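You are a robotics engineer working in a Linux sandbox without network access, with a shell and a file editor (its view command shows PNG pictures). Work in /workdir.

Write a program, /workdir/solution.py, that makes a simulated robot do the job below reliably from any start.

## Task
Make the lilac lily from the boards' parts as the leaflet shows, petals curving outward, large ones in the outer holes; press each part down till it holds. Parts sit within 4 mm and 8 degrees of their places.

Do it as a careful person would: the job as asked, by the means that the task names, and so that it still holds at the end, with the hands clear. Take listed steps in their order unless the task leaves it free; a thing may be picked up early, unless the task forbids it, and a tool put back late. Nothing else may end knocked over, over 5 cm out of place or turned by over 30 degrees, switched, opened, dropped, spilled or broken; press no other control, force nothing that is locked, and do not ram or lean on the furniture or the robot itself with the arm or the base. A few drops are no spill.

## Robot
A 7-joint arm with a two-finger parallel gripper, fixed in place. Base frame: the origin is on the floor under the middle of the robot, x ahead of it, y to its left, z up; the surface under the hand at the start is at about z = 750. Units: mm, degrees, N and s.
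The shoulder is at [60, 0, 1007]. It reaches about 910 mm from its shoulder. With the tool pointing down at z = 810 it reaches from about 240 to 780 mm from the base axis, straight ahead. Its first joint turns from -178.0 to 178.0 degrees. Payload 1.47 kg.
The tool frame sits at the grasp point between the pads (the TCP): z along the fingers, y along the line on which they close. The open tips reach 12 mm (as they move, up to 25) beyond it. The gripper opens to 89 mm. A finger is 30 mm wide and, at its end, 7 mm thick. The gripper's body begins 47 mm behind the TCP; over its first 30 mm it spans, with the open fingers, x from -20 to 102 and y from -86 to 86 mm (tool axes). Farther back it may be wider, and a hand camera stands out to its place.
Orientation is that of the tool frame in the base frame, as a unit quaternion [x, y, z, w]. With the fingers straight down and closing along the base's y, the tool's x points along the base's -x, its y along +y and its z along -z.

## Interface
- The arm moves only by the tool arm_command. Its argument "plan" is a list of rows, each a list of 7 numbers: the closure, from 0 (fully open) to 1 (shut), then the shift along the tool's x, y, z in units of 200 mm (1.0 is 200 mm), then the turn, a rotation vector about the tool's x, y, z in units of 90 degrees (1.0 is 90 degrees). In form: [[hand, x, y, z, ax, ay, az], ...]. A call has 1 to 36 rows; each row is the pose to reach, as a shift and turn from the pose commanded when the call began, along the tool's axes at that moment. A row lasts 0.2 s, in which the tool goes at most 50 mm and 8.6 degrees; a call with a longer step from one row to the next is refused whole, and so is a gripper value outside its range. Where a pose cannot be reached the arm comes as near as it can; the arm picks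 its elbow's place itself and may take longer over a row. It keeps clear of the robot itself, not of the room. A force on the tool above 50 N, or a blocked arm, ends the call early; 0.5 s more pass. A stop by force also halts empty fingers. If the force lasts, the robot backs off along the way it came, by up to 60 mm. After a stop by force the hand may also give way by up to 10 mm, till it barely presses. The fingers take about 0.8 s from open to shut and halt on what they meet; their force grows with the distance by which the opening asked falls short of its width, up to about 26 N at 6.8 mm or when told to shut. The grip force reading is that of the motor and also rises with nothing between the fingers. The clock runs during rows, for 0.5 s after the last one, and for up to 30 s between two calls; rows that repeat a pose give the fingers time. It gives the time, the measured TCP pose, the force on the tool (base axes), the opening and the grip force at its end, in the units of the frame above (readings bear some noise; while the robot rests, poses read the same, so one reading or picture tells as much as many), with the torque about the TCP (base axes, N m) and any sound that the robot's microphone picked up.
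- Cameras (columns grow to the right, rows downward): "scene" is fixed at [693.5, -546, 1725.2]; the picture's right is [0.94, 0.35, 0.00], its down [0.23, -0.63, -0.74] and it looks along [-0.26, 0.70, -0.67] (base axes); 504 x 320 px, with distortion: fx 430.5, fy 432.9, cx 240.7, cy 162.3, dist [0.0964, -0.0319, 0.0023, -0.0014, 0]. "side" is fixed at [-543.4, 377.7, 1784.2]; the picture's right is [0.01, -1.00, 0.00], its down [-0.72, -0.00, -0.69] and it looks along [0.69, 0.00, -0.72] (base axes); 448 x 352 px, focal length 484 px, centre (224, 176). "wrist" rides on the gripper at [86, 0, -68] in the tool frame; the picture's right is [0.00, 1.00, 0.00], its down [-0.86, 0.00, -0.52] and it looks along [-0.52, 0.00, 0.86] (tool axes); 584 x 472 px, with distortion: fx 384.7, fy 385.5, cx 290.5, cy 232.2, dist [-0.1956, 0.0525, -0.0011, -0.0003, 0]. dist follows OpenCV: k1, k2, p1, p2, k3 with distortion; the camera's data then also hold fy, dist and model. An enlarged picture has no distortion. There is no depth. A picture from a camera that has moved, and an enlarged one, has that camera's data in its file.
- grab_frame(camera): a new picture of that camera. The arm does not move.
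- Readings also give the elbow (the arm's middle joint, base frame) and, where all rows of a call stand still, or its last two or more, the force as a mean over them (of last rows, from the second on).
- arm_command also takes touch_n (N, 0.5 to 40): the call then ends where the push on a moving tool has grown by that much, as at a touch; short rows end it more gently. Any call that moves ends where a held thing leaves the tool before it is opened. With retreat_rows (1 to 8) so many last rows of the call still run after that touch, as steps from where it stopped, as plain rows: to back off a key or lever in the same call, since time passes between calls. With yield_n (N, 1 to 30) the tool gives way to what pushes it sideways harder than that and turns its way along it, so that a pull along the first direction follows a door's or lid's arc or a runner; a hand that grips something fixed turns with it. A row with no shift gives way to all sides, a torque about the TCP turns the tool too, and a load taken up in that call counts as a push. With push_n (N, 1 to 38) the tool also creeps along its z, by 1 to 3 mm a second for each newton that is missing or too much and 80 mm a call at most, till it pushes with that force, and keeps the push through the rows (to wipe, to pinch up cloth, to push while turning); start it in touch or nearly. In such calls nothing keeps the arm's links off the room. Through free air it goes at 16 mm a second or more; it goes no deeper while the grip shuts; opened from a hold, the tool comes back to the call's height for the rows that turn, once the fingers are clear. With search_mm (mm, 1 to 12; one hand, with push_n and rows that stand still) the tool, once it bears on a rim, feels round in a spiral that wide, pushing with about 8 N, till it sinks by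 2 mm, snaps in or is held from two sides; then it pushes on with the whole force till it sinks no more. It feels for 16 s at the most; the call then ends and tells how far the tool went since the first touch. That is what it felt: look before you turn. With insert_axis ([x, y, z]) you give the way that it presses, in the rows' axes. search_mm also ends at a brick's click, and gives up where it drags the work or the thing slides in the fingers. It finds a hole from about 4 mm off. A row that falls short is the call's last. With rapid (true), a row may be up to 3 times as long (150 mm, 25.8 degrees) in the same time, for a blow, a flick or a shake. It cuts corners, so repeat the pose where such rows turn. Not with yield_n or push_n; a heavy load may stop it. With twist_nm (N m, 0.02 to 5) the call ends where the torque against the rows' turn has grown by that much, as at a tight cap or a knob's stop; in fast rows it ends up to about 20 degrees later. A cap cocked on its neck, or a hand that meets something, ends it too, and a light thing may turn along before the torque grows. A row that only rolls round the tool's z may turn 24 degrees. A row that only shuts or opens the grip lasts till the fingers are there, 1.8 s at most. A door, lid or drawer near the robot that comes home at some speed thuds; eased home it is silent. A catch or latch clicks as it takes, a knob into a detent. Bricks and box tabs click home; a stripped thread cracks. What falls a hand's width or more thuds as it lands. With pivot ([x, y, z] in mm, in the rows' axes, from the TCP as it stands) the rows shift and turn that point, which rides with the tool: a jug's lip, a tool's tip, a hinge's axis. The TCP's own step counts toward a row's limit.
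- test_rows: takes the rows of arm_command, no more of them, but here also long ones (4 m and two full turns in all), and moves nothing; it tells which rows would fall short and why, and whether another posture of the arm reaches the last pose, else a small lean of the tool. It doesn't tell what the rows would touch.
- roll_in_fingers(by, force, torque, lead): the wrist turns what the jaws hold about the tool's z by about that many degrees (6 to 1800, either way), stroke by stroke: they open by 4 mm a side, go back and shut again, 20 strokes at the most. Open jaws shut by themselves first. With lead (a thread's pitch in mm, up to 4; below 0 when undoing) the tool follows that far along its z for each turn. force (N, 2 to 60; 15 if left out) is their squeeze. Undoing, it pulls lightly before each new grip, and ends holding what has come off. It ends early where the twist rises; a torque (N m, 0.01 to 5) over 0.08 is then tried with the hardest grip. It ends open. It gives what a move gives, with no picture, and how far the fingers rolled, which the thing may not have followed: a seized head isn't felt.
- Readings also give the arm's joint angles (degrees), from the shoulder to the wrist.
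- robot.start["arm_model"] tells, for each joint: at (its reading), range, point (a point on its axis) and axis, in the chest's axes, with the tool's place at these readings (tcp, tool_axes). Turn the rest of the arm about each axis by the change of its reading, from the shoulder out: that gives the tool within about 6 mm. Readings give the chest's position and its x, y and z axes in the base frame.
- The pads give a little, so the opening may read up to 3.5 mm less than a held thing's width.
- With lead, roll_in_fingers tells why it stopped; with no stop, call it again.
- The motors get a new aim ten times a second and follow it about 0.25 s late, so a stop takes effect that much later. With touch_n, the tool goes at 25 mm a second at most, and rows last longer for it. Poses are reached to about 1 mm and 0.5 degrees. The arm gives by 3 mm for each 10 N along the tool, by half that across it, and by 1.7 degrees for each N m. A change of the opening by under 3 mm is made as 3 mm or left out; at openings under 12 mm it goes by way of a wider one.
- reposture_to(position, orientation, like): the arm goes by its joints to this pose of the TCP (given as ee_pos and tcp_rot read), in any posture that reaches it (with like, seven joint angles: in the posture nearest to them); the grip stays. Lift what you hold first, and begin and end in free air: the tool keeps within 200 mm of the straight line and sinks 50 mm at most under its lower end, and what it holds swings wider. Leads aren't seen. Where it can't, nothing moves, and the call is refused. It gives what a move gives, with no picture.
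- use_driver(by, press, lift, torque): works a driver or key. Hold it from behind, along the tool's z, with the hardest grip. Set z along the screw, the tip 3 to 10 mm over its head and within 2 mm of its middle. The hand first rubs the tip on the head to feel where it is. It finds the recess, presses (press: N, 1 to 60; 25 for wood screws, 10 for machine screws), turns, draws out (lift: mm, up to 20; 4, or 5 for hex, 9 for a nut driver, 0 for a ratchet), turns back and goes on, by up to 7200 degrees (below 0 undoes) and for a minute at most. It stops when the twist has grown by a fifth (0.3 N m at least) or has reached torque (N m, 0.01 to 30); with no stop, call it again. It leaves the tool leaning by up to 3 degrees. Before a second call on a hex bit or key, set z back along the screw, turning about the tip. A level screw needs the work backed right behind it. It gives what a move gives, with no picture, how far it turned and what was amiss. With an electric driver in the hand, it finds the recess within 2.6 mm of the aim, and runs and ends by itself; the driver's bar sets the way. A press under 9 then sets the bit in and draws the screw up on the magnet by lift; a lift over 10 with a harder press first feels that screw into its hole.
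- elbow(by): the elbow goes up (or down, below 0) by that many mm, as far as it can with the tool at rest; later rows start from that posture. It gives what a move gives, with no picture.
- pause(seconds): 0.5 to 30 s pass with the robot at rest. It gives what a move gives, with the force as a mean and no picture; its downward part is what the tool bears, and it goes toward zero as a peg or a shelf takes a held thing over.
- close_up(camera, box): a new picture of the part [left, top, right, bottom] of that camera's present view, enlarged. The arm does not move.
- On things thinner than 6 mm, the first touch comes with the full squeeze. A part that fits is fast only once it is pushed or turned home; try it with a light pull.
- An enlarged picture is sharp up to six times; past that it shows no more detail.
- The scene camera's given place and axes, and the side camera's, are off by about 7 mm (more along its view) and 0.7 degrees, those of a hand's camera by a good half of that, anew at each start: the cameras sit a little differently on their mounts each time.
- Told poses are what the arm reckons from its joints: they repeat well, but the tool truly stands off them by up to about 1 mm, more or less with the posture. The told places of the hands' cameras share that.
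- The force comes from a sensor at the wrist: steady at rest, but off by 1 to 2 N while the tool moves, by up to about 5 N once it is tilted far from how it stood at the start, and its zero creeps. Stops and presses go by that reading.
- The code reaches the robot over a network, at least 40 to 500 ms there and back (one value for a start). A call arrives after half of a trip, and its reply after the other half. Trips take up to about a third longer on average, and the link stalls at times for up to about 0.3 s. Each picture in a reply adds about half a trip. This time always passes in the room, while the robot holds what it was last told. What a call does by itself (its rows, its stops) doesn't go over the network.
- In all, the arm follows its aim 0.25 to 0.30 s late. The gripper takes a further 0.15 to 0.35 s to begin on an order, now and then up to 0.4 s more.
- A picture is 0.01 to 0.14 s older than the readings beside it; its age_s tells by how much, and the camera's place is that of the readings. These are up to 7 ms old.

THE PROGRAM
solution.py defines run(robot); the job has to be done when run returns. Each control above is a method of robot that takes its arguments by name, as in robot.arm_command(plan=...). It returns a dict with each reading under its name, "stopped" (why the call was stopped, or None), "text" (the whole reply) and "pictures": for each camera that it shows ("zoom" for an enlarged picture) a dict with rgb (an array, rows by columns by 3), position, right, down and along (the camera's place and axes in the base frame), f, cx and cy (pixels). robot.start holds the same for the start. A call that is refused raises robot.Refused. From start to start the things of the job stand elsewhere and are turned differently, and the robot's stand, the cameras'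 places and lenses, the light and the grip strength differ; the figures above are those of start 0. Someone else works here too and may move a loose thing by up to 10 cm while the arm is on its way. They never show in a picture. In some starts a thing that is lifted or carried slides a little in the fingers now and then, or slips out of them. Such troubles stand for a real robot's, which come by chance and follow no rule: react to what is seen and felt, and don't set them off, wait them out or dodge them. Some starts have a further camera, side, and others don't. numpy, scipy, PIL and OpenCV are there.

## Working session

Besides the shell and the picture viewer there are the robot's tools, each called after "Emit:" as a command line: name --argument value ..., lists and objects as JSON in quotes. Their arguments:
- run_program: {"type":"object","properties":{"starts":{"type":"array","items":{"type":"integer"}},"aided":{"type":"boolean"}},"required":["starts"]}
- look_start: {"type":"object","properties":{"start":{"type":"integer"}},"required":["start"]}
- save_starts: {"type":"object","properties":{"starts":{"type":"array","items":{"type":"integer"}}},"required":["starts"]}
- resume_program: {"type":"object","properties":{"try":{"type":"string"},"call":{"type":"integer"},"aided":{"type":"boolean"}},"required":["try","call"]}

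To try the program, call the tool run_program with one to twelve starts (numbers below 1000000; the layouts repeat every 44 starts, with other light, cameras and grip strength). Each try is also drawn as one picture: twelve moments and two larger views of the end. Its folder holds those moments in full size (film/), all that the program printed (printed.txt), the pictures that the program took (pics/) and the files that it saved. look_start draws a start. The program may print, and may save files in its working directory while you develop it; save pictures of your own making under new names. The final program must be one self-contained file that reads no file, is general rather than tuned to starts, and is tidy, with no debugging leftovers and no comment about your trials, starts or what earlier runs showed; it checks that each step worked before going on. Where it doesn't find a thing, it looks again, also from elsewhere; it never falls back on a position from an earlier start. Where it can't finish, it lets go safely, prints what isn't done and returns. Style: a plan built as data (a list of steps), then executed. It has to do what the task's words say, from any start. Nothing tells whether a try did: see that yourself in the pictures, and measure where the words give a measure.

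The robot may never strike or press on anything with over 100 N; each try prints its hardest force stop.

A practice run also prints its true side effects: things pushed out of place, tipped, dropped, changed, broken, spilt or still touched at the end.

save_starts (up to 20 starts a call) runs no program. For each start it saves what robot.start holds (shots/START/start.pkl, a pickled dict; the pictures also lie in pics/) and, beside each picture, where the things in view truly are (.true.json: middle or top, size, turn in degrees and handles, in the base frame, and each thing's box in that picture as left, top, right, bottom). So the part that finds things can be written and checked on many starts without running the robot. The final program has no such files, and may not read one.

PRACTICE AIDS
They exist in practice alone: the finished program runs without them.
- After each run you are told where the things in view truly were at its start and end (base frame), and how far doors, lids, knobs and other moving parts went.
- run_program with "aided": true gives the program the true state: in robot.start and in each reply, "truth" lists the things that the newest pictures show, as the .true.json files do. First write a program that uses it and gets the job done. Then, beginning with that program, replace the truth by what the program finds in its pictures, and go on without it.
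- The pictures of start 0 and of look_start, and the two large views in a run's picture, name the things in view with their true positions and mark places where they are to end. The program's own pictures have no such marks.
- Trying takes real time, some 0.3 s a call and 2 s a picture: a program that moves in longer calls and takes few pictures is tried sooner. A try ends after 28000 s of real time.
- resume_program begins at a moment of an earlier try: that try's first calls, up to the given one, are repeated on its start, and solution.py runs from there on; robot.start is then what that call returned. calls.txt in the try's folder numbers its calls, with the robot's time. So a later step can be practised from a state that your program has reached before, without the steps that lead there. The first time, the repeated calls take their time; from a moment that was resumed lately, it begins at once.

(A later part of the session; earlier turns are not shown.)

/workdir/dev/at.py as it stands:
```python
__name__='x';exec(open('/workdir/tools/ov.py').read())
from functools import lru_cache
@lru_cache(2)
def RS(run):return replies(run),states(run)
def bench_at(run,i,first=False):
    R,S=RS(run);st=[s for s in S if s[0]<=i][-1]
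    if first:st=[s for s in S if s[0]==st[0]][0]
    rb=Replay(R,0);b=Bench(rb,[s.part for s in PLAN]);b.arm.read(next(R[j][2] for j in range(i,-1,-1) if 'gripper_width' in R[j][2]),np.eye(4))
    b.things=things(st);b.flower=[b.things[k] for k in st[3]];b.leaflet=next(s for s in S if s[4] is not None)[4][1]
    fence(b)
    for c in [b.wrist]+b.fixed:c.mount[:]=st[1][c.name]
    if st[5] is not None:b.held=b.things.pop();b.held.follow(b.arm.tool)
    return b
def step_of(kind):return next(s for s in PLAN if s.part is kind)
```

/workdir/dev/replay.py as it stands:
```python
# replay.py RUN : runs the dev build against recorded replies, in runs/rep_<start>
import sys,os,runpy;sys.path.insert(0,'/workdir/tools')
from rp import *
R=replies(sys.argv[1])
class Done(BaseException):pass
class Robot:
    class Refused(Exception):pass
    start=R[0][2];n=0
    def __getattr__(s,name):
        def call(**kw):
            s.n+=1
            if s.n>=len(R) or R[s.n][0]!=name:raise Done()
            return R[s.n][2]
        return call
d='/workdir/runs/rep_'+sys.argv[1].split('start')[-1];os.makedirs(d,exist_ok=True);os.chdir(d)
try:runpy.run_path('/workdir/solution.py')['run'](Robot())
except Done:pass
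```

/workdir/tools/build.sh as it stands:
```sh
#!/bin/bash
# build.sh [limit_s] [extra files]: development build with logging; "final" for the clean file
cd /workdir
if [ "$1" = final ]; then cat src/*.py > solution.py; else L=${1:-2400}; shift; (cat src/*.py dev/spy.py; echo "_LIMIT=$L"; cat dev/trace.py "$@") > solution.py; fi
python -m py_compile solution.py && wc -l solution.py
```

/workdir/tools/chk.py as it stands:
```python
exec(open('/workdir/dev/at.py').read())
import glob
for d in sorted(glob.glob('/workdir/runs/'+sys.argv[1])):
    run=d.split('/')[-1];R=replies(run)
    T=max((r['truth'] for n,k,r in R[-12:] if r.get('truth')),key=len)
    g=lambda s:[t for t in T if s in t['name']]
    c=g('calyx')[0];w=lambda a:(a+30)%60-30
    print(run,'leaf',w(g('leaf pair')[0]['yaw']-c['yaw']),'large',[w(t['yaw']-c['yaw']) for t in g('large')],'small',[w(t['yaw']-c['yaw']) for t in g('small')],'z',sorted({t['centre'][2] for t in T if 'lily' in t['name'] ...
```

```bash
cd /workdir && python tools/lg.py 032_start22 105 165 | cut -c1-230
```

```text
110 in_hand 0.00 sc 0.48 calyx err[-63.4 -76.6 56.5] tilt 1/90 yaw 27/-40
112 > look_again (array([672.5, 61.4, 770]), 300)
121 < find_again stem board err[0.1 -0.2 0.1] tilt 0/0 yaw -29/-29
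121 PRINT calyx: it is not in the fingers
121 < choose_pick calyx@[748 152 781] cost 128/64 up [-12 -99 0.2] hold [-3 -31 30] z [-17 66 -72] w 44 open 61 tilt 50 cpu 1.8
129 r1 [729.1 130.7 814.7] F [1.1 -0.5 2.7] w 42.30 27.50
130 r3 [729.4 130.8 814.7] F [0.2 -0.2 2.6] w 42.30 26.30
131 r3 [729 131.5 826.3] F [0.4 -0.1 1] w 0.00 22.60 LEFT
134 > look_again (array([731.9, 133 , 770]), 300)
143 < find_again stem board err[-0.1 0 0] tilt 0/0 yaw -29/-29
143 PRINT calyx: it is not in the fingers
143 < choose_pick calyx@[716 157 781] cost 44/0 up [72 68 -1.5] hold [8.4 8.4 34] z [-61 -61 -50] w 46 open 60 tilt 31
158 in_hand 0.61 calyx err[0.4 -0.4 -0.4] tilt 91/90 yaw 8/8
160 < find_again holder err[0.3 -0.5 -0.1] tilt 0/0 yaw -3/-127
160 ! refused reposture_to it found no way there; nothing moved [28.8 7.9 0 122.9 99.3 35.5 58] from [1.7 54.4 -1 56.8 29.5 77.5 -105.7]
162 > line_up stem [0 0 126] final=True up [0 0 100] yaw -119
165 in_hand 0.64 sc 0.98 calyx err[0.1 0.6 0.4] tilt 1/2 yaw -154/-149
165 fit confirm 0.95 [-0.3 0.1 0 0 0 -0] stem err[0.2 -0.4 0.1] tilt 0/0 yaw -35/-29
```

```bash
cd /workdir && tools/build.sh 3000 && cp -r src src035 && OMP_NUM_THREADS=1 timeout 200 python dev/replay.py 032_start20 2>&1 | tail -3
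```

```text
2160 solution.py
```

Emit:
run_program --starts '[14,26,15,0,6,7,10,17,24,28,66,57]' --aided true

```text
start 14: the program ran to its end; ended at 1492 s after 1410 calls; force stops 0; side effects: none; picture: runs/035_start14/film.png
truly, at the start (base frame, mm): iron stem holder middle [484.0, 394.0, 775.0], turned -148.0 degrees; green leaf pair middle [487.0, 141.0, 762.0], turned -24.0 degrees; large lily petal middle [195.0, 636.0, 757.0], turned 111.0 degrees; large lily petal middle [106.0, 452.0, 761.0], turned -166.0 degrees; large lily petal middle [358.0, 498.0, 757.0], turned 85.0 degrees; small lily petal middle [242.0, 535.0, 760.0], turned -156.0 degrees; small lily petal middle [320.0, 359.0, 753.0], turned 4.0 degrees; small lily petal middle [185.0, 438.0, 767.0], turned 123.0 degrees; taped lily stem middle [580.0, 294.0, 828.0], turned -31.0 degrees; green lily calyx middle [684.0, 205.0, 777.0], turned 64.0 degrees; white lily stamen bunch middle [676.0, 150.0, 811.0], turned -31.0 degrees; stem board middle [637.0, 221.0, 768.0], turned -31.0 degrees
truly, at the end (base frame, mm): iron stem holder middle [484.0, 393.0, 775.0], turned -148.0 degrees; green leaf pair middle [484.0, 393.0, 857.0], turned 40.0 degrees; large lily petal middle [517.0, 357.0, 955.0], turned -137.0 degrees; large lily petal middle [497.0, 440.0, 955.0], turned -13.0 degrees; large lily petal middle [437.0, 381.0, 955.0], turned 107.0 degrees; small lily petal middle [476.0, 368.0, 961.0], turned 163.0 degrees; small lily petal middle [510.0, 400.0, 961.0], turned -73.0 degrees; small lily petal middle [465.0, 413.0, 961.0], turned 46.0 degrees; taped lily stem middle [484.0, 393.0, 840.0], turned -25.0 degrees; green lily calyx middle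 [484.0, 393.0, 915.0], turned 101.0 degrees; white lily stamen bunch middle [484.0, 393.0, 970.0], turned -68.0 degrees; stem board middle [635.0, 220.0, 768.0], turned -31.0 degrees; lily leaflet middle [564.0, 614.0, 926.0], turned -43.0 degrees
truly, parts that move: glue gun trigger turns from 0 (shut) to 22 (open) degrees: -0 at the start, -0 to -0 on the way, -0 at the end
100 126s leaf pair: it is not in the fingers
344 371s large petal: it is not in the fingers
406 432s large petal: it is not in the fingers
559 606s large petal: it is not in the fingers
684 754s small petal: the arm was stopped on its way
709 780s small petal: it is not in the fingers
882 954s small petal: it did not find the hole
979 1049s small petal: it was not where it had been seen
1053 1126s small petal: it has turned in the fingers
1109 1189s small petal: it did not find the hole
1128 1220s small petal: it did not find the hole
1151 1252s small petal: it did not find the hole
1201 1296s small petal: it did not find the hole
1397 1492s The lily is complete.

start 26: the program ran to its end; ended at 712 s after 687 calls; force stops 0; side effects: none; picture: runs/035_start26/film.png
truly, at the start (base frame, mm): iron stem holder middle [442.0, 229.0, 775.0], turned -54.0 degrees; green leaf pair middle [521.0, 44.0, 770.0], turned 126.0 degrees; large lily petal middle [160.0, 463.0, 762.0], turned -41.0 degrees; large lily petal middle [292.0, 451.0, 760.0], turned -169.0 degrees; large lily petal middle [331.0, 352.0, 796.0], turned -46.0 degrees; small lily petal middle [219.0, 253.0, 753.0], turned 56.0 degrees; small lily petal middle [158.0, 389.0, 768.0], turned 116.0 degrees; small lily petal middle [292.0, 263.0, 757.0], turned 179.0 degrees; taped lily stem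 middle [551.0, 144.0, 828.0], turned -55.0 degrees; green lily calyx middle [771.0, -11.0, 769.0], turned -18.0 degrees; white lily stamen bunch middle [580.0, -26.0, 811.0], turned -55.0 degrees; stem board middle [573.0, 54.0, 768.0], turned -55.0 degrees; petal board middle [244.0, 371.0, 763.0], turned -45.0 degrees
truly, at the end (base frame, mm): iron stem holder middle [442.0, 229.0, 775.0], turned -54.0 degrees; green leaf pair middle [442.0, 229.0, 857.0], turned 151.0 degrees; large lily petal middle [393.0, 230.0, 955.0], turned 89.0 degrees; large lily petal middle [466.0, 271.0, 955.0], turned -30.0 degrees; large lily petal middle [466.0, 187.0, 955.0], turned -150.0 degrees; small lily petal middle [469.0, 228.0, 961.0], turned -93.0 degrees; small lily petal middle [428.0, 206.0, 961.0], turned 149.0 degrees; small lily petal middle [428.0, 253.0, 961.0], turned 30.0 degrees; taped lily stem middle [442.0, 229.0, 840.0], turned -58.0 degrees; green lily calyx middle [442.0, 229.0, 915.0], turned -30.0 degrees; white lily stamen bunch middle [442.0, 229.0, 970.0], turned -58.0 degrees; lily leaflet middle [607.0, 547.0, 926.0], turned -48.0 degrees; stem board middle [573.0, 54.0, 768.0], turned -55.0 degrees; petal board middle [243.0, 370.0, 763.0], turned -46.0 degrees
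truly, parts that move: glue gun trigger turns from 0 (shut) to 22 (open) degrees: -0 at the start, -0 to -0 on the way, -0 at the end; glue gun switch turns from -12 (shut) to 12 (open) degrees: 12 at the start, 12 to 12 on the way, 12 at the end
686 712s The lily is complete.

start 15: the program ran to its end; ended at 774 s after 683 calls; force stops 0; side effects: none; picture: runs/035_start15/film.png
truly, at the start (base frame, mm): iron stem holder middle [550.0, 267.0, 775.0], turned 57.0 degrees; green leaf pair middle [725.0, 81.0, 770.0], turned 71.0 degrees; large lily petal middle [256.0, 479.0, 768.0], turned -171.0 degrees; large lily petal middle [278.0, 405.0, 796.0], turned -45.0 degrees; large lily petal middle [367.0, 287.0, 757.0], turned -33.0 degrees; small lily petal middle [165.0, 430.0, 761.0], turned 146.0 degrees; small lily petal middle [184.0, 310.0, 758.0], turned -99.0 degrees; small lily petal middle [307.0, 264.0, 757.0], turned 176.0 degrees; taped lily stem middle [625.0, 172.0, 828.0], turned -45.0 degrees; green lily calyx middle [571.0, -20.0, 769.0], turned -170.0 degrees; white lily stamen bunch middle [683.0, 9.0, 811.0], turned -45.0 degrees; petal board middle [244.0, 371.0, 763.0], turned -45.0 degrees; green floral tape roll middle [187.0, 675.0, 756.0], turned -45.0 degrees; spare glue stick middle [74.0, 739.0, 753.0], turned -41.0 degrees; pliers middle [141.0, 775.0, 758.0], turned -35.0 degrees; pink pipe cleaner flower middle [373.0, 628.0, 769.0], turned -39.0 degrees
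truly, at the end (base frame, mm): iron stem holder middle [550.0, 267.0, 775.0], turned 57.0 degrees; green leaf pair middle [550.0, 268.0, 857.0], turned 45.0 degrees; large lily petal middle [560.0, 315.0, 955.0], turned -12.0 degrees; large lily petal middle [585.0, 234.0, 955.0], turned -133.0 degrees; large lily petal middle [503.0, 253.0, 955.0], turned 107.0 degrees; small lily petal middle [576.0, 276.0, 961.0], turned -71.0 degrees; small lily petal middle [529.0, 285.0, 961.0], turned 50.0 degrees; small lily petal middle [544.0, 241.0, 961.0], turned 168.0 degrees; taped lily stem middle [550.0, 267.0, 840.0], turned -40.0 degrees; green lily calyx middle [550.0, 267.0, 915.0], turned 107.0 degrees; white lily stamen bunch middle [550.0, 267.0, 970.0], turned -24.0 degrees; lily leaflet middle [621.0, 545.0, 926.0], turned -45.0 degrees; petal board middle [242.0, 369.0, 763.0], turned -45.0 degrees
truly, parts that move: glue gun switch turns from -12 (shut) to 12 (open) degrees: 12 at the start, 12 to 12 on the way, 12 at the end
89 120s leaf pair: it is not in the fingers
472 553s small petal: the arm was stopped on its way
674 774s The lily is complete.

start 0: the program ran to its end; ended at 950 s after 911 calls; force stops 0; side effects: none; picture: runs/035_start0/film.png
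truly, at the start (base frame, mm): iron stem holder middle [392.0, 353.0, 775.0], turned 10.0 degrees; green leaf pair middle [661.0, 179.0, 770.0], turned -79.0 degrees; large lily petal middle [148.0, 611.0, 763.0], turned -64.0 degrees; large lily petal middle [79.0, 557.0, 759.0], turned 66.0 degrees; large lily petal middle [300.0, 513.0, 758.0], turned -118.0 degrees; small lily petal middle [158.0, 395.0, 753.0], turned -142.0 degrees; small lily petal middle [200.0, 594.0, 761.0], turned -110.0 degrees; small lily petal middle [109.0, 461.0, 755.0], turned 50.0 degrees; taped lily stem middle [545.0, 290.0, 828.0], turned -52.0 degrees; green lily calyx middle [444.0, 171.0, 769.0], turned 51.0 degrees; white lily stamen bunch middle [584.0, 122.0, 811.0], turned -52.0 degrees; petal board middle [187.0, 521.0, 763.0], turned -42.0 degrees; stem board middle [572.0, 201.0, 768.0], turned -52.0 degrees; lily leaflet middle [526.0, 679.0, 926.0], turned -44.0 degrees
truly, at the end (base frame, mm): iron stem holder middle [392.0, 353.0, 775.0], turned 10.0 degrees; green leaf pair middle [392.0, 353.0, 857.0], turned -90.0 degrees; large lily petal middle [368.0, 311.0, 955.0], turned 151.0 degrees; large lily petal middle [440.0, 354.0, 955.0], turned -88.0 degrees; large lily petal middle [367.0, 395.0, 955.0], turned 30.0 degrees; small lily petal middle [365.0, 353.0, 961.0], turned 92.0 degrees; small lily petal middle [405.0, 377.0, 961.0], turned -30.0 degrees; small lily petal middle [405.0, 330.0, 961.0], turned -152.0 degrees; taped lily stem middle [392.0, 353.0, 840.0], turned -41.0 degrees; green lily calyx middle [392.0, 353.0, 915.0], turned 30.0 degrees; white lily stamen bunch middle [392.0, 353.0, 970.0], turned -75.0 degrees; stem board middle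 [572.0, 202.0, 768.0], turned -52.0 degrees
truly, parts that move: glue gun trigger turns from 0 (shut) to 22 (open) degrees: -0 at the start, -0 to -0 on the way, -0 at the end
468 513s small petal: it was not where it had been seen
532 579s small petal: it has turned in the fingers
698 752s small petal: it has turned in the fingers
907 950s The lily is complete.

start 6: the program ran to its end; ended at 1110 s after 770 calls; force stops 0; side effects: none; picture: runs/035_start6/film.png
truly, at the start (base frame, mm): iron stem holder middle [546.0, 281.0, 775.0], turned 89.0 degrees; green leaf pair middle [631.0, 55.0, 770.0], turned -121.0 degrees; large lily petal middle [172.0, 468.0, 759.0], turned 38.0 degrees; large lily petal middle [298.0, 202.0, 777.0], turned -14.0 degrees; large lily petal middle [361.0, 365.0, 755.0], turned -159.0 degrees; small lily petal middle [160.0, 290.0, 753.0], turned 57.0 degrees; small lily petal middle [324.0, 300.0, 757.0], turned 173.0 degrees; small lily petal middle [95.0, 412.0, 755.0], turned -23.0 degrees; taped lily stem middle [563.0, 110.0, 828.0], turned -41.0 degrees; green lily calyx middle [667.0, -129.0, 769.0], turned -81.0 degrees; white lily stamen bunch middle [633.0, -48.0, 811.0], turned -41.0 degrees; petal board middle [223.0, 368.0, 763.0], turned -46.0 degrees; green floral tape roll middle [187.0, 675.0, 756.0], turned -45.0 degrees; spare glue stick middle [74.0, 739.0, 753.0], turned -41.0 degrees; pliers middle [141.0, 775.0, 758.0], turned -35.0 degrees
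truly, at the end (base frame, mm): iron stem holder middle [546.0, 282.0, 775.0], turned 89.0 degrees; green leaf pair middle [547.0, 282.0, 857.0], turned -121.0 degrees; large lily petal middle [504.0, 307.0, 955.0], turned 59.0 degrees; large lily petal middle [588.0, 307.0, 955.0], turned -58.0 degrees; large lily petal middle [546.0, 233.0, 955.0], turned -180.0 degrees; small lily petal middle [523.0, 268.0, 961.0], turned 120.0 degrees; small lily petal middle [546.0, 309.0, 961.0], turned 1.0 degrees; small lily petal middle [569.0, 268.0, 961.0], turned -121.0 degrees; taped lily stem middle [546.0, 282.0, 840.0], turned -53.0 degrees; green lily calyx middle [546.0, 282.0, 915.0], turned -61.0 degrees; white lily stamen bunch middle [546.0, 282.0, 970.0], turned -43.0 degrees; lily leaflet middle [611.0, 530.0, 926.0], turned -47.0 degrees; petal board middle [228.0, 366.0, 763.0], turned -47.0 degrees
truly, parts that move: glue gun trigger turns from 0 (shut) to 22 (open) degrees: -0 at the start, -0 to -0 on the way, -0 at the end
218 337s large petal: its seat has been moved
380 571s large petal: it is not in the fingers
758 1109s The lily is complete.

start 7: the program ran to its end; ended at 1002 s after 732 calls; force stops 0; side effects: none; picture: runs/035_start7/film.png
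truly, at the start (base frame, mm): iron stem holder middle [562.0, 430.0, 775.0], turned 154.0 degrees; green leaf pair middle [631.0, 150.0, 770.0], turned -40.0 degrees; large lily petal middle [142.0, 507.0, 761.0], turned 118.0 degrees; large lily petal middle [323.0, 439.0, 771.0], turned -94.0 degrees; large lily petal middle [211.0, 630.0, 757.0], turned 178.0 degrees; small lily petal middle [397.0, 314.0, 753.0], turned -86.0 degrees; small lily petal middle [226.0, 361.0, 768.0], turned 57.0 degrees; small lily petal middle [189.0, 422.0, 755.0], turned 42.0 degrees; taped lily stem middle [537.0, 227.0, 828.0], turned -40.0 degrees; green lily calyx middle [753.0, 201.0, 769.0], turned 15.0 degrees; white lily stamen bunch middle [610.0, 70.0, 811.0], turned -40.0 degrees; petal board middle [278.0, 464.0, 763.0], turned -46.0 degrees
truly, at the end (base frame, mm): iron stem holder middle [562.0, 430.0, 775.0], turned 154.0 degrees; green leaf pair middle [562.0, 430.0, 857.0], turned -34.0 degrees; large lily petal middle [535.0, 390.0, 955.0], turned 145.0 degrees; large lily petal middle [611.0, 425.0, 955.0], turned -97.0 degrees; large lily petal middle [542.0, 474.0, 955.0], turned 25.0 degrees; small lily petal middle [578.0, 452.0, 961.0], turned -36.0 degrees; small lily petal middle [574.0, 405.0, 961.0], turned -156.0 degrees; small lily petal middle [535.0, 432.0, 961.0], turned 86.0 degrees; taped lily stem middle [562.0, 430.0, 840.0], turned -32.0 degrees; green lily calyx middle [562.0, 430.0, 915.0], turned 26.0 degrees; white lily stamen bunch middle [562.0, 430.0, 970.0], turned 34.0 degrees; petal board middle [304.0, 485.0, 763.0], turned -56.0 degrees
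312 441s large petal: its seat has been moved
730 1001s The lily is complete.

start 10: the program ran to its end; ended at 968 s after 746 calls; force stops 0; side effects: none; picture: runs/035_start10/film.png
truly, at the start (base frame, mm): iron stem holder middle [528.0, -27.0, 775.0], turned -157.0 degrees; green leaf pair middle [386.0, -431.0, 762.0], turned -168.0 degrees; large lily petal middle [486.0, 374.0, 757.0], turned 139.0 degrees; large lily petal middle [348.0, 269.0, 770.0], turned 10.0 degrees; large lily petal middle [414.0, 212.0, 765.0], turned -43.0 degrees; small lily petal middle [326.0, 391.0, 758.0], turned -85.0 degrees; small lily petal middle [282.0, 195.0, 755.0], turned -1.0 degrees; small lily petal middle [333.0, 72.0, 753.0], turned -96.0 degrees; taped lily stem middle [468.0, -158.0, 828.0], turned -87.0 degrees; green lily calyx middle [367.0, -114.0, 769.0], turned 172.0 degrees; white lily stamen bunch middle [402.0, -318.0, 811.0], turned -87.0 degrees; stem board middle [439.0, -246.0, 768.0], turned -87.0 degrees; lily leaflet middle [773.0, 98.0, 926.0], turned -88.0 degrees; lilac pipe cleaner middle [812.0, -114.0, 778.0]; tan rubber band middle [651.0, -401.0, 751.0]; lilac pipe cleaner middle [812.0, -111.0, 768.0]
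truly, at the end (base frame, mm): iron stem holder middle [528.0, -27.0, 775.0], turned -157.0 degrees; green leaf pair middle [527.0, -27.0, 857.0], turned -148.0 degrees; large lily petal middle [554.0, -68.0, 955.0], turned -148.0 degrees; large lily petal middle [479.0, -29.0, 955.0], turned 93.0 degrees; large lily petal middle [549.0, 17.0, 955.0], turned -25.0 degrees; small lily petal middle [555.0, -25.0, 961.0], turned -85.0 degrees; small lily petal middle [516.0, -54.0, 960.0], turned 158.0 degrees; small lily petal middle [514.0, -4.0, 961.0], turned 32.0 degrees; taped lily stem middle [528.0, -27.0, 840.0], turned -100.0 degrees; green lily calyx middle [528.0, -27.0, 915.0], turned 91.0 degrees; white lily stamen bunch middle [528.0, -27.0, 970.0], turned -123.0 degrees; lily leaflet middle [773.0, 98.0, 926.0], turned -88.0 degrees
truly, parts that move: glue gun trigger turns from 0 (shut) to 22 (open) degrees: -0 at the start, -0 to -0 on the way, -0 at the end
745 968s The lily is complete.

start 17: the program ran to its end; ended at 924 s after 813 calls; force stops 0; side effects: none; picture: runs/035_start17/film.png
truly, at the start (base frame, mm): iron stem holder middle [451.0, -34.0, 775.0], turned -10.0 degrees; green leaf pair middle [472.0, -472.0, 770.0], turned -175.0 degrees; large lily petal middle [433.0, 265.0, 796.0], turned -90.0 degrees; large lily petal middle [446.0, 192.0, 765.0], turned -171.0 degrees; large lily petal middle [327.0, 344.0, 757.0], turned 125.0 degrees; small lily petal middle [458.0, 336.0, 753.0], turned -73.0 degrees; small lily petal middle [465.0, 94.0, 757.0], turned 66.0 degrees; small lily petal middle [320.0, 87.0, 753.0], turned -119.0 degrees; taped lily stem middle [457.0, -266.0, 828.0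], turned -92.0 degrees; green lily calyx middle [380.0, -237.0, 777.0], turned -90.0 degrees; white lily stamen bunch middle [378.0, -419.0, 811.0], turned -92.0 degrees; petal board middle [385.0, 190.0, 763.0], turned -90.0 degrees; green floral tape roll middle [560.0, 445.0, 756.0], turned -90.0 degrees; spare glue stick middle [525.0, 570.0, 753.0], turned -86.0 degrees; pliers middle [598.0, 548.0, 758.0], turned -80.0 degrees
truly, at the end (base frame, mm): iron stem holder middle [451.0, -34.0, 775.0], turned -10.0 degrees; green leaf pair middle [451.0, -34.0, 857.0], turned -173.0 degrees; large lily petal middle [457.0, -82.0, 955.0], turned -173.0 degrees; large lily petal middle [490.0, -6.0, 955.0], turned -55.0 degrees; large lily petal middle [406.0, -14.0, 955.0], turned 65.0 degrees; small lily petal middle [429.0, -50.0, 961.0], turned 126.0 degrees; small lily petal middle [476.0, -45.0, 961.0], turned -114.0 degrees; small lily petal middle [447.0, -7.0, 961.0], turned 8.0 degrees; taped lily stem middle [451.0, -34.0, 840.0], turned -93.0 degrees; green lily calyx middle [451.0, -34.0, 915.0], turned -53.0 degrees; white lily stamen bunch middle [451.0, -34.0, 970.0], turned -55.0 degrees; stem board middle [420.0, -351.0, 768.0], turned -92.0 degrees; lily leaflet middle [752.0, 45.0, 926.0], turned -89.0 degrees
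truly, parts that move: glue gun trigger turns from 0 (shut) to 22 (open) degrees: -0 at the start, -0 to -0 on the way, -0 at the end
809 924s The lily is complete.

start 24: the program ran to its end; ended at 948 s after 646 calls; force stops 0; side effects: none; picture: runs/035_start24/film.png
truly, at the start (base frame, mm): iron stem holder middle [511.0, 370.0, 775.0], turned -87.0 degrees; green leaf pair middle [649.0, 221.0, 762.0], turned -34.0 degrees; large lily petal middle [185.0, 545.0, 796.0], turned -44.0 degrees; large lily petal middle [239.0, 493.0, 796.0], turned -44.0 degrees; large lily petal middle [425.0, 484.0, 757.0], turned 118.0 degrees; small lily petal middle [87.0, 501.0, 753.0], turned 147.0 degrees; small lily petal middle [277.0, 412.0, 802.0], turned -27.0 degrees; small lily petal middle [193.0, 335.0, 770.0], turned 82.0 degrees; taped lily stem middle [560.0, 237.0, 828.0], turned -45.0 degrees; green lily calyx middle [757.0, 113.0, 769.0], turned -151.0 degrees; white lily stamen bunch middle [619.0, 74.0, 811.0], turned -45.0 degrees; stem board middle [597.0, 152.0, 768.0], turned -45.0 degrees; petal board middle [206.0, 458.0, 763.0], turned -44.0 degrees; lily leaflet middle [569.0, 638.0, 926.0], turned -44.0 degrees
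truly, at the end (base frame, mm): iron stem holder middle [511.0, 370.0, 775.0], turned -87.0 degrees; green leaf pair middle [511.0, 370.0, 857.0], turned -27.0 degrees; large lily petal middle [462.0, 369.0, 955.0], turned 91.0 degrees; large lily petal middle [537.0, 329.0, 955.0], turned -148.0 degrees; large lily petal middle [534.0, 413.0, 955.0], turned -28.0 degrees; small lily petal middle [538.0, 371.0, 961.0], turned -90.0 degrees; small lily petal middle [496.0, 393.0, 961.0], turned 33.0 degrees; small lily petal middle [498.0, 346.0, 961.0], turned 152.0 degrees; taped lily stem middle [511.0, 370.0, 840.0], turned -33.0 degrees; green lily calyx middle [511.0, 370.0, 915.0], turned -148.0 degrees; white lily stamen bunch middle [511.0, 370.0, 970.0], turned -70.0 degrees; stem board middle [597.0, 152.0, 768.0], turned -45.0 degrees
truly, parts that move: glue gun trigger turns from 0 (shut) to 22 (open) degrees: -0 at the start, -0 to -0 on the way, -0 at the end; glue gun switch turns from -12 (shut) to 12 (open) degrees: 12 at the start, 12 to 12 on the way, 12 at the end
300 443s small petal: it was not where it had been seen
397 581s small petal: the fingers met something
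643 948s The lily is complete.

start 28: the program ran to its end; ended at 921 s after 777 calls; force stops 0; side effects: none; picture: runs/035_start28/film.png
truly, at the start (base frame, mm): iron stem holder middle [452.0, 337.0, 775.0], turned -40.0 degrees; green leaf pair middle [651.0, 123.0, 770.0], turned -105.0 degrees; large lily petal middle [115.0, 546.0, 757.0], turned 133.0 degrees; large lily petal middle [233.0, 454.0, 796.0], turned -41.0 degrees; large lily petal middle [310.0, 196.0, 757.0], turned 45.0 degrees; small lily petal middle [138.0, 340.0, 757.0], turned 14.0 degrees; small lily petal middle [177.0, 404.0, 761.0], turned 54.0 degrees; small lily petal middle [287.0, 334.0, 757.0], turned 4.0 degrees; taped lily stem middle [541.0, 143.0, 828.0], turned -28.0 degrees; green lily calyx middle [546.0, 59.0, 777.0], turned -117.0 degrees; white lily stamen bunch middle [645.0, 4.0, 811.0], turned -28.0 degrees; stem board middle [602.0, 73.0, 768.0], turned -28.0 degrees
truly, at the end (base frame, mm): iron stem holder middle [452.0, 337.0, 775.0], turned -40.0 degrees; green leaf pair middle [452.0, 337.0, 857.0], turned -93.0 degrees; large lily petal middle [424.0, 298.0, 955.0], turned 143.0 degrees; large lily petal middle [501.0, 333.0, 955.0], turned -96.0 degrees; large lily petal middle [431.0, 381.0, 955.0], turned 27.0 degrees; small lily petal middle [425.0, 339.0, 961.0], turned 85.0 degrees; small lily petal middle [464.0, 312.0, 961.0], turned -156.0 degrees; small lily petal middle [467.0, 360.0, 961.0], turned -31.0 degrees; taped lily stem middle [452.0, 337.0, 840.0], turned -25.0 degrees; green lily calyx middle [452.0, 337.0, 915.0], turned -94.0 degrees; white lily stamen bunch middle [452.0, 337.0, 970.0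], turned -7.0 degrees; stem board middle [604.0, 67.0, 768.0], turned -27.0 degrees
truly, parts that move: glue gun trigger turns from 0 (shut) to 22 (open) degrees: -0 at the start, -0 to -0 on the way, -0 at the end; glue gun switch turns from -12 (shut) to 12 (open) degrees: 12 at the start, 12 to 12 on the way, 12 at the end
208 254s large petal: it is not in the fingers
275 338s large petal: it has turned in the fingers
633 758s small petal: its seat has been moved
714 857s stamen bunch: it was not where it had been seen
772 921s The lily is complete.

start 66: the program ran to its end; ended at 2005 s after 1756 calls; force stops 0; side effects: none; picture: runs/035_start66/film.png
truly, at the start (base frame, mm): iron stem holder middle [548.0, 371.0, 775.0], turned -127.0 degrees; green leaf pair middle [649.0, 259.0, 762.0], turned 34.0 degrees; large lily petal middle [287.0, 555.0, 761.0], turned 60.0 degrees; large lily petal middle [360.0, 481.0, 767.0], turned 1.0 degrees; large lily petal middle [384.0, 336.0, 764.0], turned 45.0 degrees; small lily petal middle [193.0, 503.0, 757.0], turned 105.0 degrees; small lily petal middle [295.0, 423.0, 802.0], turned -45.0 degrees; small lily petal middle [299.0, 330.0, 753.0], turned -150.0 degrees; taped lily stem middle [686.0, 160.0, 828.0], turned -29.0 degrees; green lily calyx middle [672.0, 61.0, 777.0], turned 27.0 degrees; white lily stamen bunch middle [786.0, 19.0, 811.0], turned -29.0 degrees
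truly, at the end (base frame, mm): iron stem holder middle [548.0, 368.0, 775.0], turned -129.0 degrees; green leaf pair middle [549.0, 369.0, 857.0], turned 42.0 degrees; large lily petal middle [534.0, 322.0, 955.0], turned 163.0 degrees; large lily petal middle [595.0, 382.0, 955.0], turned -72.0 degrees; large lily petal middle [513.0, 402.0, 955.0], turned 48.0 degrees; small lily petal middle [555.0, 395.0, 961.0], turned -14.0 degrees; small lily petal middle [567.0, 349.0, 961.0], turned -135.0 degrees; small lily petal middle [521.0, 387.0, 965.0], turned 43.0 degrees; taped lily stem middle [548.0, 368.0, 840.0], turned -35.0 degrees; green lily calyx middle [548.0, 368.0, 915.0], turned 43.0 degrees; white lily stamen bunch middle [548.0, 368.0, 970.0], turned 10.0 degrees; petal board middle [332.0, 418.0, 763.0], turned -44.0 degrees; lily leaflet middle [645.0, 574.0, 926.0], turned -42.0 degrees
truly, parts that move: glue gun switch turns from -12 (shut) to 12 (open) degrees: 12 at the start, 12 to 12 on the way, 12 at the end; glue gun trigger turns from 0 (shut) to 22 (open) degrees: -0 at the start, -0 to -0 on the way, -0 at the end
210 244s large petal: it has turned in the fingers
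445 511s large petal: it did not find the hole
578 644s small petal: it was not where it had been seen
709 796s small petal: it did not find the hole
743 836s small petal: it did not snap in
772 874s small petal: it did not find the hole
849 958s small petal: it did not snap in
875 984s small petal: it did not snap in
907 1016s small petal: it did not snap in
923 1034s small petal: it did not find the hole
976 1090s small petal: it has turned in the fingers
1029 1158s small petal: it did not find the hole
1041 1170s small petal: it did not find the hole
1110 1252s small petal: it did not snap in
1133 1275s small petal: it did not snap in
1159 1301s small petal: it did not snap in
1168 1310s small petal: it has turned in the fingers
1406 1608s small petal: it did not snap in
1426 1628s small petal: it has turned in the fingers
1520 1736s small petal: it is not in the fingers
1752 2005s The lily is complete.

start 57: the program ran to its end; ended at 825 s after 783 calls; force stops 0; side effects: none; picture: runs/035_start57/film.png
truly, at the start (base frame, mm): iron stem holder middle [533.0, 323.0, 775.0], turned -33.0 degrees; green leaf pair middle [696.0, 111.0, 770.0], turned 78.0 degrees; large lily petal middle [211.0, 475.0, 774.0], turned 123.0 degrees; large lily petal middle [281.0, 467.0, 796.0], turned -46.0 degrees; large lily petal middle [340.0, 433.0, 765.0], turned -116.0 degrees; small lily petal middle [134.0, 447.0, 763.0], turned -103.0 degrees; small lily petal middle [382.0, 351.0, 753.0], turned -39.0 degrees; small lily petal middle [268.0, 328.0, 757.0], turned -127.0 degrees; taped lily stem middle [612.0, 134.0, 828.0], turned -40.0 degrees; green lily calyx middle [512.0, 118.0, 773.0], turned -132.0 degrees; white lily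 stamen bunch middle [683.0, -24.0, 811.0], turned -40.0 degrees; stem board middle [656.0, 52.0, 768.0], turned -40.0 degrees
truly, at the end (base frame, mm): iron stem holder middle [533.0, 323.0, 775.0], turned -33.0 degrees; green leaf pair middle [534.0, 323.0, 857.0], turned 169.0 degrees; large lily petal middle [522.0, 276.0, 955.0], turned 165.0 degrees; large lily petal middle [580.0, 336.0, 955.0], turned -76.0 degrees; large lily petal middle [498.0, 357.0, 955.0], turned 45.0 degrees; small lily petal middle [553.0, 304.0, 961.0], turned -136.0 degrees; small lily petal middle [540.0, 349.0, 961.0], turned -16.0 degrees; small lily petal middle [507.0, 315.0, 961.0], turned 106.0 degrees; taped lily stem middle [533.0, 323.0, 840.0], turned -32.0 degrees; green lily calyx middle [533.0, 323.0, 915.0], turned -71.0 degrees; white lily stamen bunch middle [533.0, 323.0, 970.0], turned -37.0 degrees; lily leaflet middle [613.0, 546.0, 926.0], turned -47.0 degrees; petal board middle [250.0, 434.0, 763.0], turned -47.0 degrees
truly, parts that move: glue gun switch turns from -12 (shut) to 12 (open) degrees: 12 at the start, 12 to 12 on the way, 12 at the end
141 172s leaf pair: it is caught
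197 228s calyx: it has turned in the fingers
471 507s small petal: it did not find the hole
781 825s The lily is complete.
```

```bash
cd /workdir; python tools/chk.py '035*'; python tools/tr.py '035_start66' | cut -c1-220
```

```text
035_start0 leaf 0.0 large [1.0, 2.0, 0.0] small [2.0, 0.0, -2.0] z [840.0, 857.0, 915.0, 955.0, 961.0, 970.0] tilt 0 stamen 15.0
035_start10 leaf 1.0 large [1.0, 2.0, 4.0] small [4.0, 7.0, 1.0] z [840.0, 857.0, 915.0, 926.0, 955.0, 960.0, 961.0, 970.0] tilt 4 stamen 26.0
035_start14 leaf -1.0 large [2.0, 6.0, 6.0] small [2.0, 6.0, 5.0] z [840.0, 857.0, 915.0, 926.0, 955.0, 961.0, 970.0] tilt 0 stamen 11.0
035_start15 leaf -2.0 large [1.0, 0.0, 0.0] small [2.0, 3.0, 1.0] z [840.0, 857.0, 915.0, 926.0, 955.0, 961.0, 970.0] tilt 0 stamen -11.0
035_start17 leaf 0.0 large [0.0, -2.0, -2.0] small [-1.0, -1.0, 1.0] z [840.0, 857.0, 915.0, 926.0, 955.0, 961.0, 970.0] tilt 0 stamen -2.0
035_start24 leaf 1.0 large [-1.0, 0.0, 0.0] small [-2.0, 1.0, 0.0] z [840.0, 857.0, 915.0, 926.0, 955.0, 961.0, 970.0] tilt 0 stamen 18.0
035_start26 leaf 1.0 large [-1.0, 0.0, 0.0] small [-3.0, -1.0, 0.0] z [840.0, 857.0, 915.0, 926.0, 955.0, 961.0, 970.0] tilt 0 stamen -28.0
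035_start28 leaf 1.0 large [-3.0, -2.0, 1.0] small [-1.0, -2.0, 3.0] z [840.0, 857.0, 915.0, 926.0, 955.0, 961.0, 970.0] tilt 0 stamen 27.0
035_start57 leaf 0.0 large [-4.0, -5.0, -4.0] small [-5.0, -5.0, -3.0] z [840.0, 857.0, 915.0, 926.0, 955.0, 961.0, 970.0] tilt 0 stamen -26.0
035_start6 leaf 0.0 large [0.0, 3.0, 1.0] small [1.0, 2.0, 0.0] z [840.0, 857.0, 915.0, 926.0, 955.0, 961.0, 970.0] tilt 0 stamen 18.0
035_start66 leaf -1.0 large [0.0, 5.0, 5.0] small [3.0, 2.0, 0.0] z [840.0, 857.0, 915.0, 926.0, 955.0, 961.0, 965.0, 970.0] tilt 16 stamen 27.0
035_start7 leaf 0.0 large [-1.0, -3.0, -1.0] small [-2.0, -2.0, 0.0] z [840.0, 857.0, 915.0, 926.0, 955.0, 961.0, 970.0] tilt 0 stamen 8.0
== 035_start66
27 stem c10 up[2 2 100] h[0 0 134] w5.8 t2: 5.9/26.5 m.71 [0 2 -2 1 0 -1] |44 HOME press SNAP F13@55 F8@56 => T up[-1 1 100] ***92.9s
63 leaf c13 up[0 2 100] h[0 0 30] w14.0 t1: 12.4/0.9 m.74 [0 1 0 -1 0 0] |82 HOME 12.4/1.6 m.65 [0 1 -1 -1 -3 0] LEFT => T up[0 3 100] ***123.3s
97 calyx c13 up[0 -1 100] h[0 0 42] w45.9 t1: 45.9/28.4 m.66 [0 0 -1 0 1 1] |115 HOME press SNAP F16@126 F9@127 => T up[-1 1 100] ***163.2s
135 large c67 up[-97 6 25] h[-14 19 57] w12.6 t21: 5.3/26.2 m.63 [-1 4 0 0 1 3] |156 STAND 5.3/26.7 m.57 [-5 6 -2 4 3 -1] => T up[3 -10 100]
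183 large c13 up[3 -10 100] h[0 22 78] w37.3 t6: 17.7/28.0 m.77 [0 2 1 -3 0 -4] |201 HOME 17.7/28.0 m.75 [1 2 1 -6 -1 -8] !210 large petal: it has turned in the fingers |214 STAND 17.1/27.8 m.60 [4 2 0 -3 -4 -11] => T up
229 large c18 up[-1 -7 100] h[0 26 76] w37.3 t11: 17.7/25.6 m.66 [-1 2 0 0 4 3] |247 HOME press SEARCH SNAP 17.7/25.4 m.57 [-1 3 -1 -5 7 0] => T up[0 0 100] ***318.6s
276 large c85 up[-95 -22 21] h[-24 37 70] w13.9 t37: 4.7/26.3 m.71 [0 2 -1 -6 6 6] |295 STAND press 4.7/26.5 m.68 [0 4 -2 -2 5 6] => T up[-3 -11 99]
320 large c23 up[-3 -11 99] h[0 29 76] w37.3 t7: 17.7/24.9 m.50 [0 2 2 2 -1 -1] |339 HOME press SNAP F9@350 => T up[0 -1 100] ***421.1s
367 large c104 up[-99 -13 4] h[-18 21 59] w12.2 t19: 5.3/26.4 m.75 [-1 2 -1 2 -1 2] |386 STAND => F up[18 8 98]
411 large c65 up[92 -25 30] h[14 25 62] w13.3 t33: 5.6/27.4 m.79 [0 3 -2 0 1 0] |429 STAND 5.6/27.4 m.61 [-1 4 -3 0 4 -1] press !445 large petal: it did not find the hole |448 STAND press SEARCH 5.3/26.2 m.52 [0 3 -1 -2 
484 large c24 up[5 -8 100] h[0 22 72] w37.3 t5: 17.1/27.6 m.81 [3 2 0 -5 -4 -6] |501 STAND => T up[-1 -4 100]
516 large c22 up[-1 -4 100] h[0 26 76] w37.3 t13: 17.7/23.5 m.80 [0 2 -1 -2 0 2] |534 HOME press SNAP F10@545 => T up[0 -2 100] ***622.8s
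565 small c50 up[1 -6 100] h[0 4 84] w27.1 t12: !578 small petal: it was not where it had been seen
578 small c53 up[1 -13 99] h[0 4 84] w27.1 t8: 12.7/28.3 m.63 [0 2 1 -2 0 -2] |596 HOME press SNAP F11@611 => T up[0 0 100] ***695.9s
627 small c68 up[-82 -52 22] h[-17 10 66] w11.6 t32: 4.3/26.0 m.69 [-1 2 1 -7 0 2] |647 STAND 4.3/26.0 m.73 [0 4 2 -4 1 5] press => T up[-2 -7 100]
666 small c48 up[-2 -7 100] h[0 8 87] w27.1 t11: 12.7/27.6 m.63 [-2 2 0 -2 5 0] |686 HOME 12.7/27.6 m.70 [-2 3 1 0 -1 0] press SEARCH !709 small petal: it did not find the hole |712 HOME press SEARCH press F10@733 press 
803 small c50 up[-1 -5 100] h[0 5 86] w27.1 t27: 12.7/27.5 m.61 [-1 2 -1 0 1 4] |823 HOME 12.7/27.8 m.73 [1 3 3 0 -6 2] press F10@844 !849 small petal: it did not snap in |852 HOME 12.7/28.0 m.70 [-1 3 2 0 1 2] press F10
950 small c54 up[-1 -9 100] h[0 12 91] w27.1 t5: 12.7/27.7 m.60 [1 2 1 3 0 -7] |968 HOME !976 small petal: it has turned in the fingers |981 REST => F up[-34 -64 69]
999 small c63 up[93 -35 10] h[19 14 72] w12.5 t38: 4.3/26.4 m.76 [0 2 0 2 0 -7] |1018 STAND press 4.0/26.1 m.65 [-4 3 -2 0 1 -7] !1029 small petal: it did not find the hole |1032 STAND !1041 small petal: it did not find 
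1059 small c77 up[3 -16 99] h[0 5 86] w27.1 t21: 12.7/27.8 m.61 [1 2 1 -3 0 1] |1081 HOME 12.7/27.8 m.74 [1 2 2 -2 -3 0] press SEARCH press F10@1100 press F14@1105 F10@1106 !1110 small petal: it did not snap in |1113 HOM
1191 small c91 up[-82 -54 21] h[-17 10 66] w11.6 t33: 4.3/25.9 m.60 [2 2 -2 -8 -8 0] |1211 STAND 4.3/25.9 m.80 [-1 4 3 -4 -3 5] => T up[0 -7 100]
1226 small c66 up[0 -7 100] h[0 20 92] w27.1 t19: 12.7/28.4 m.65 [1 1 0 2 -2 -1] |1246 HOME press SNAP F9@1261 => T up[0 0 100] ***1446.5s
1278 small c80 up[0 97 -25] h[11 45 86] w9.2 t30: 3.7/25.9 m [0 0 0 0 0 0] |1295 REST => F up[99 -14 6]
1314 small c68 up[91 -37 19] h[20 10 68] w11.6 t31: 4.7/26.1 m.83 [1 3 -5 1 4 -4] |1332 STAND 4.7/26.1 m.71 [4 4 -5 2 5 -5] press => T up[-7 -6 100]
1357 small c51 up[-7 -6 100] h[0 5 86] w27.1 t27: 12.7/27.7 m.62 [-2 2 1 -2 1 1] |1377 HOME 12.7/27.7 m.70 [-1 2 3 -3 -3 2] press SEARCH press F10@1396 press F14@1401 F9@1402 !1406 small petal: it did not snap in |1409 H
1438 small c61 up[-81 -55 21] h[-17 10 66] w11.6 t33: 4.3/25.9 m.71 [1 2 0 -5 2 6] |1457 STAND press => T up[-4 -9 100]
1486 small c48 up[-4 -9 100] h[0 14 89] w27.1 t10: 12.7/28.1 m.71 [-1 3 1 0 2 0] !1520 small petal: it is not in the fingers
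1520 small c78 up[-1 97 -26] h[-8 49 89] w7.9 t38: 2.8/24.7 m.03 [0 0 0 0 0 0] |1536 REST => F up[-74 52 42]
1554 small c87 up[90 -38 19] h[19 10 67] w11.6 t31: 4.7/26.4 m.79 [0 3 -2 1 2 -4] |1573 STAND press 4.3/25.7 m.67 [4 4 -2 3 2 -6] => T up[-1 -11 99]
1604 small c59 up[-1 -11 99] h[0 12 91] w27.1 t6: 12.7/27.8 m.89 [2 4 0 2 -2 -5] |1621 STAND => T up[0 -3 100]
1636 small c77 up[0 -3 100] h[0 8 87] w27.1 t13: 12.7/27.5 m.87 [-1 2 1 -1 1 0] |1654 HOME press 12.7/27.9 m.66 [1 4 2 -1 -3 0] press SNAP F10@1673 => T up[1 2 100] ***1924.3s
1693 stamen c29 up[0 1 100] h[-3 0 104] w20.0 t15: 20.5/28.1 m.46 [2 2 2 0 -1 -4] |1711 HOME press SNAP F9@1726 => T up[0 0 100] ***1983.6s !1752 The lily is complete.
```

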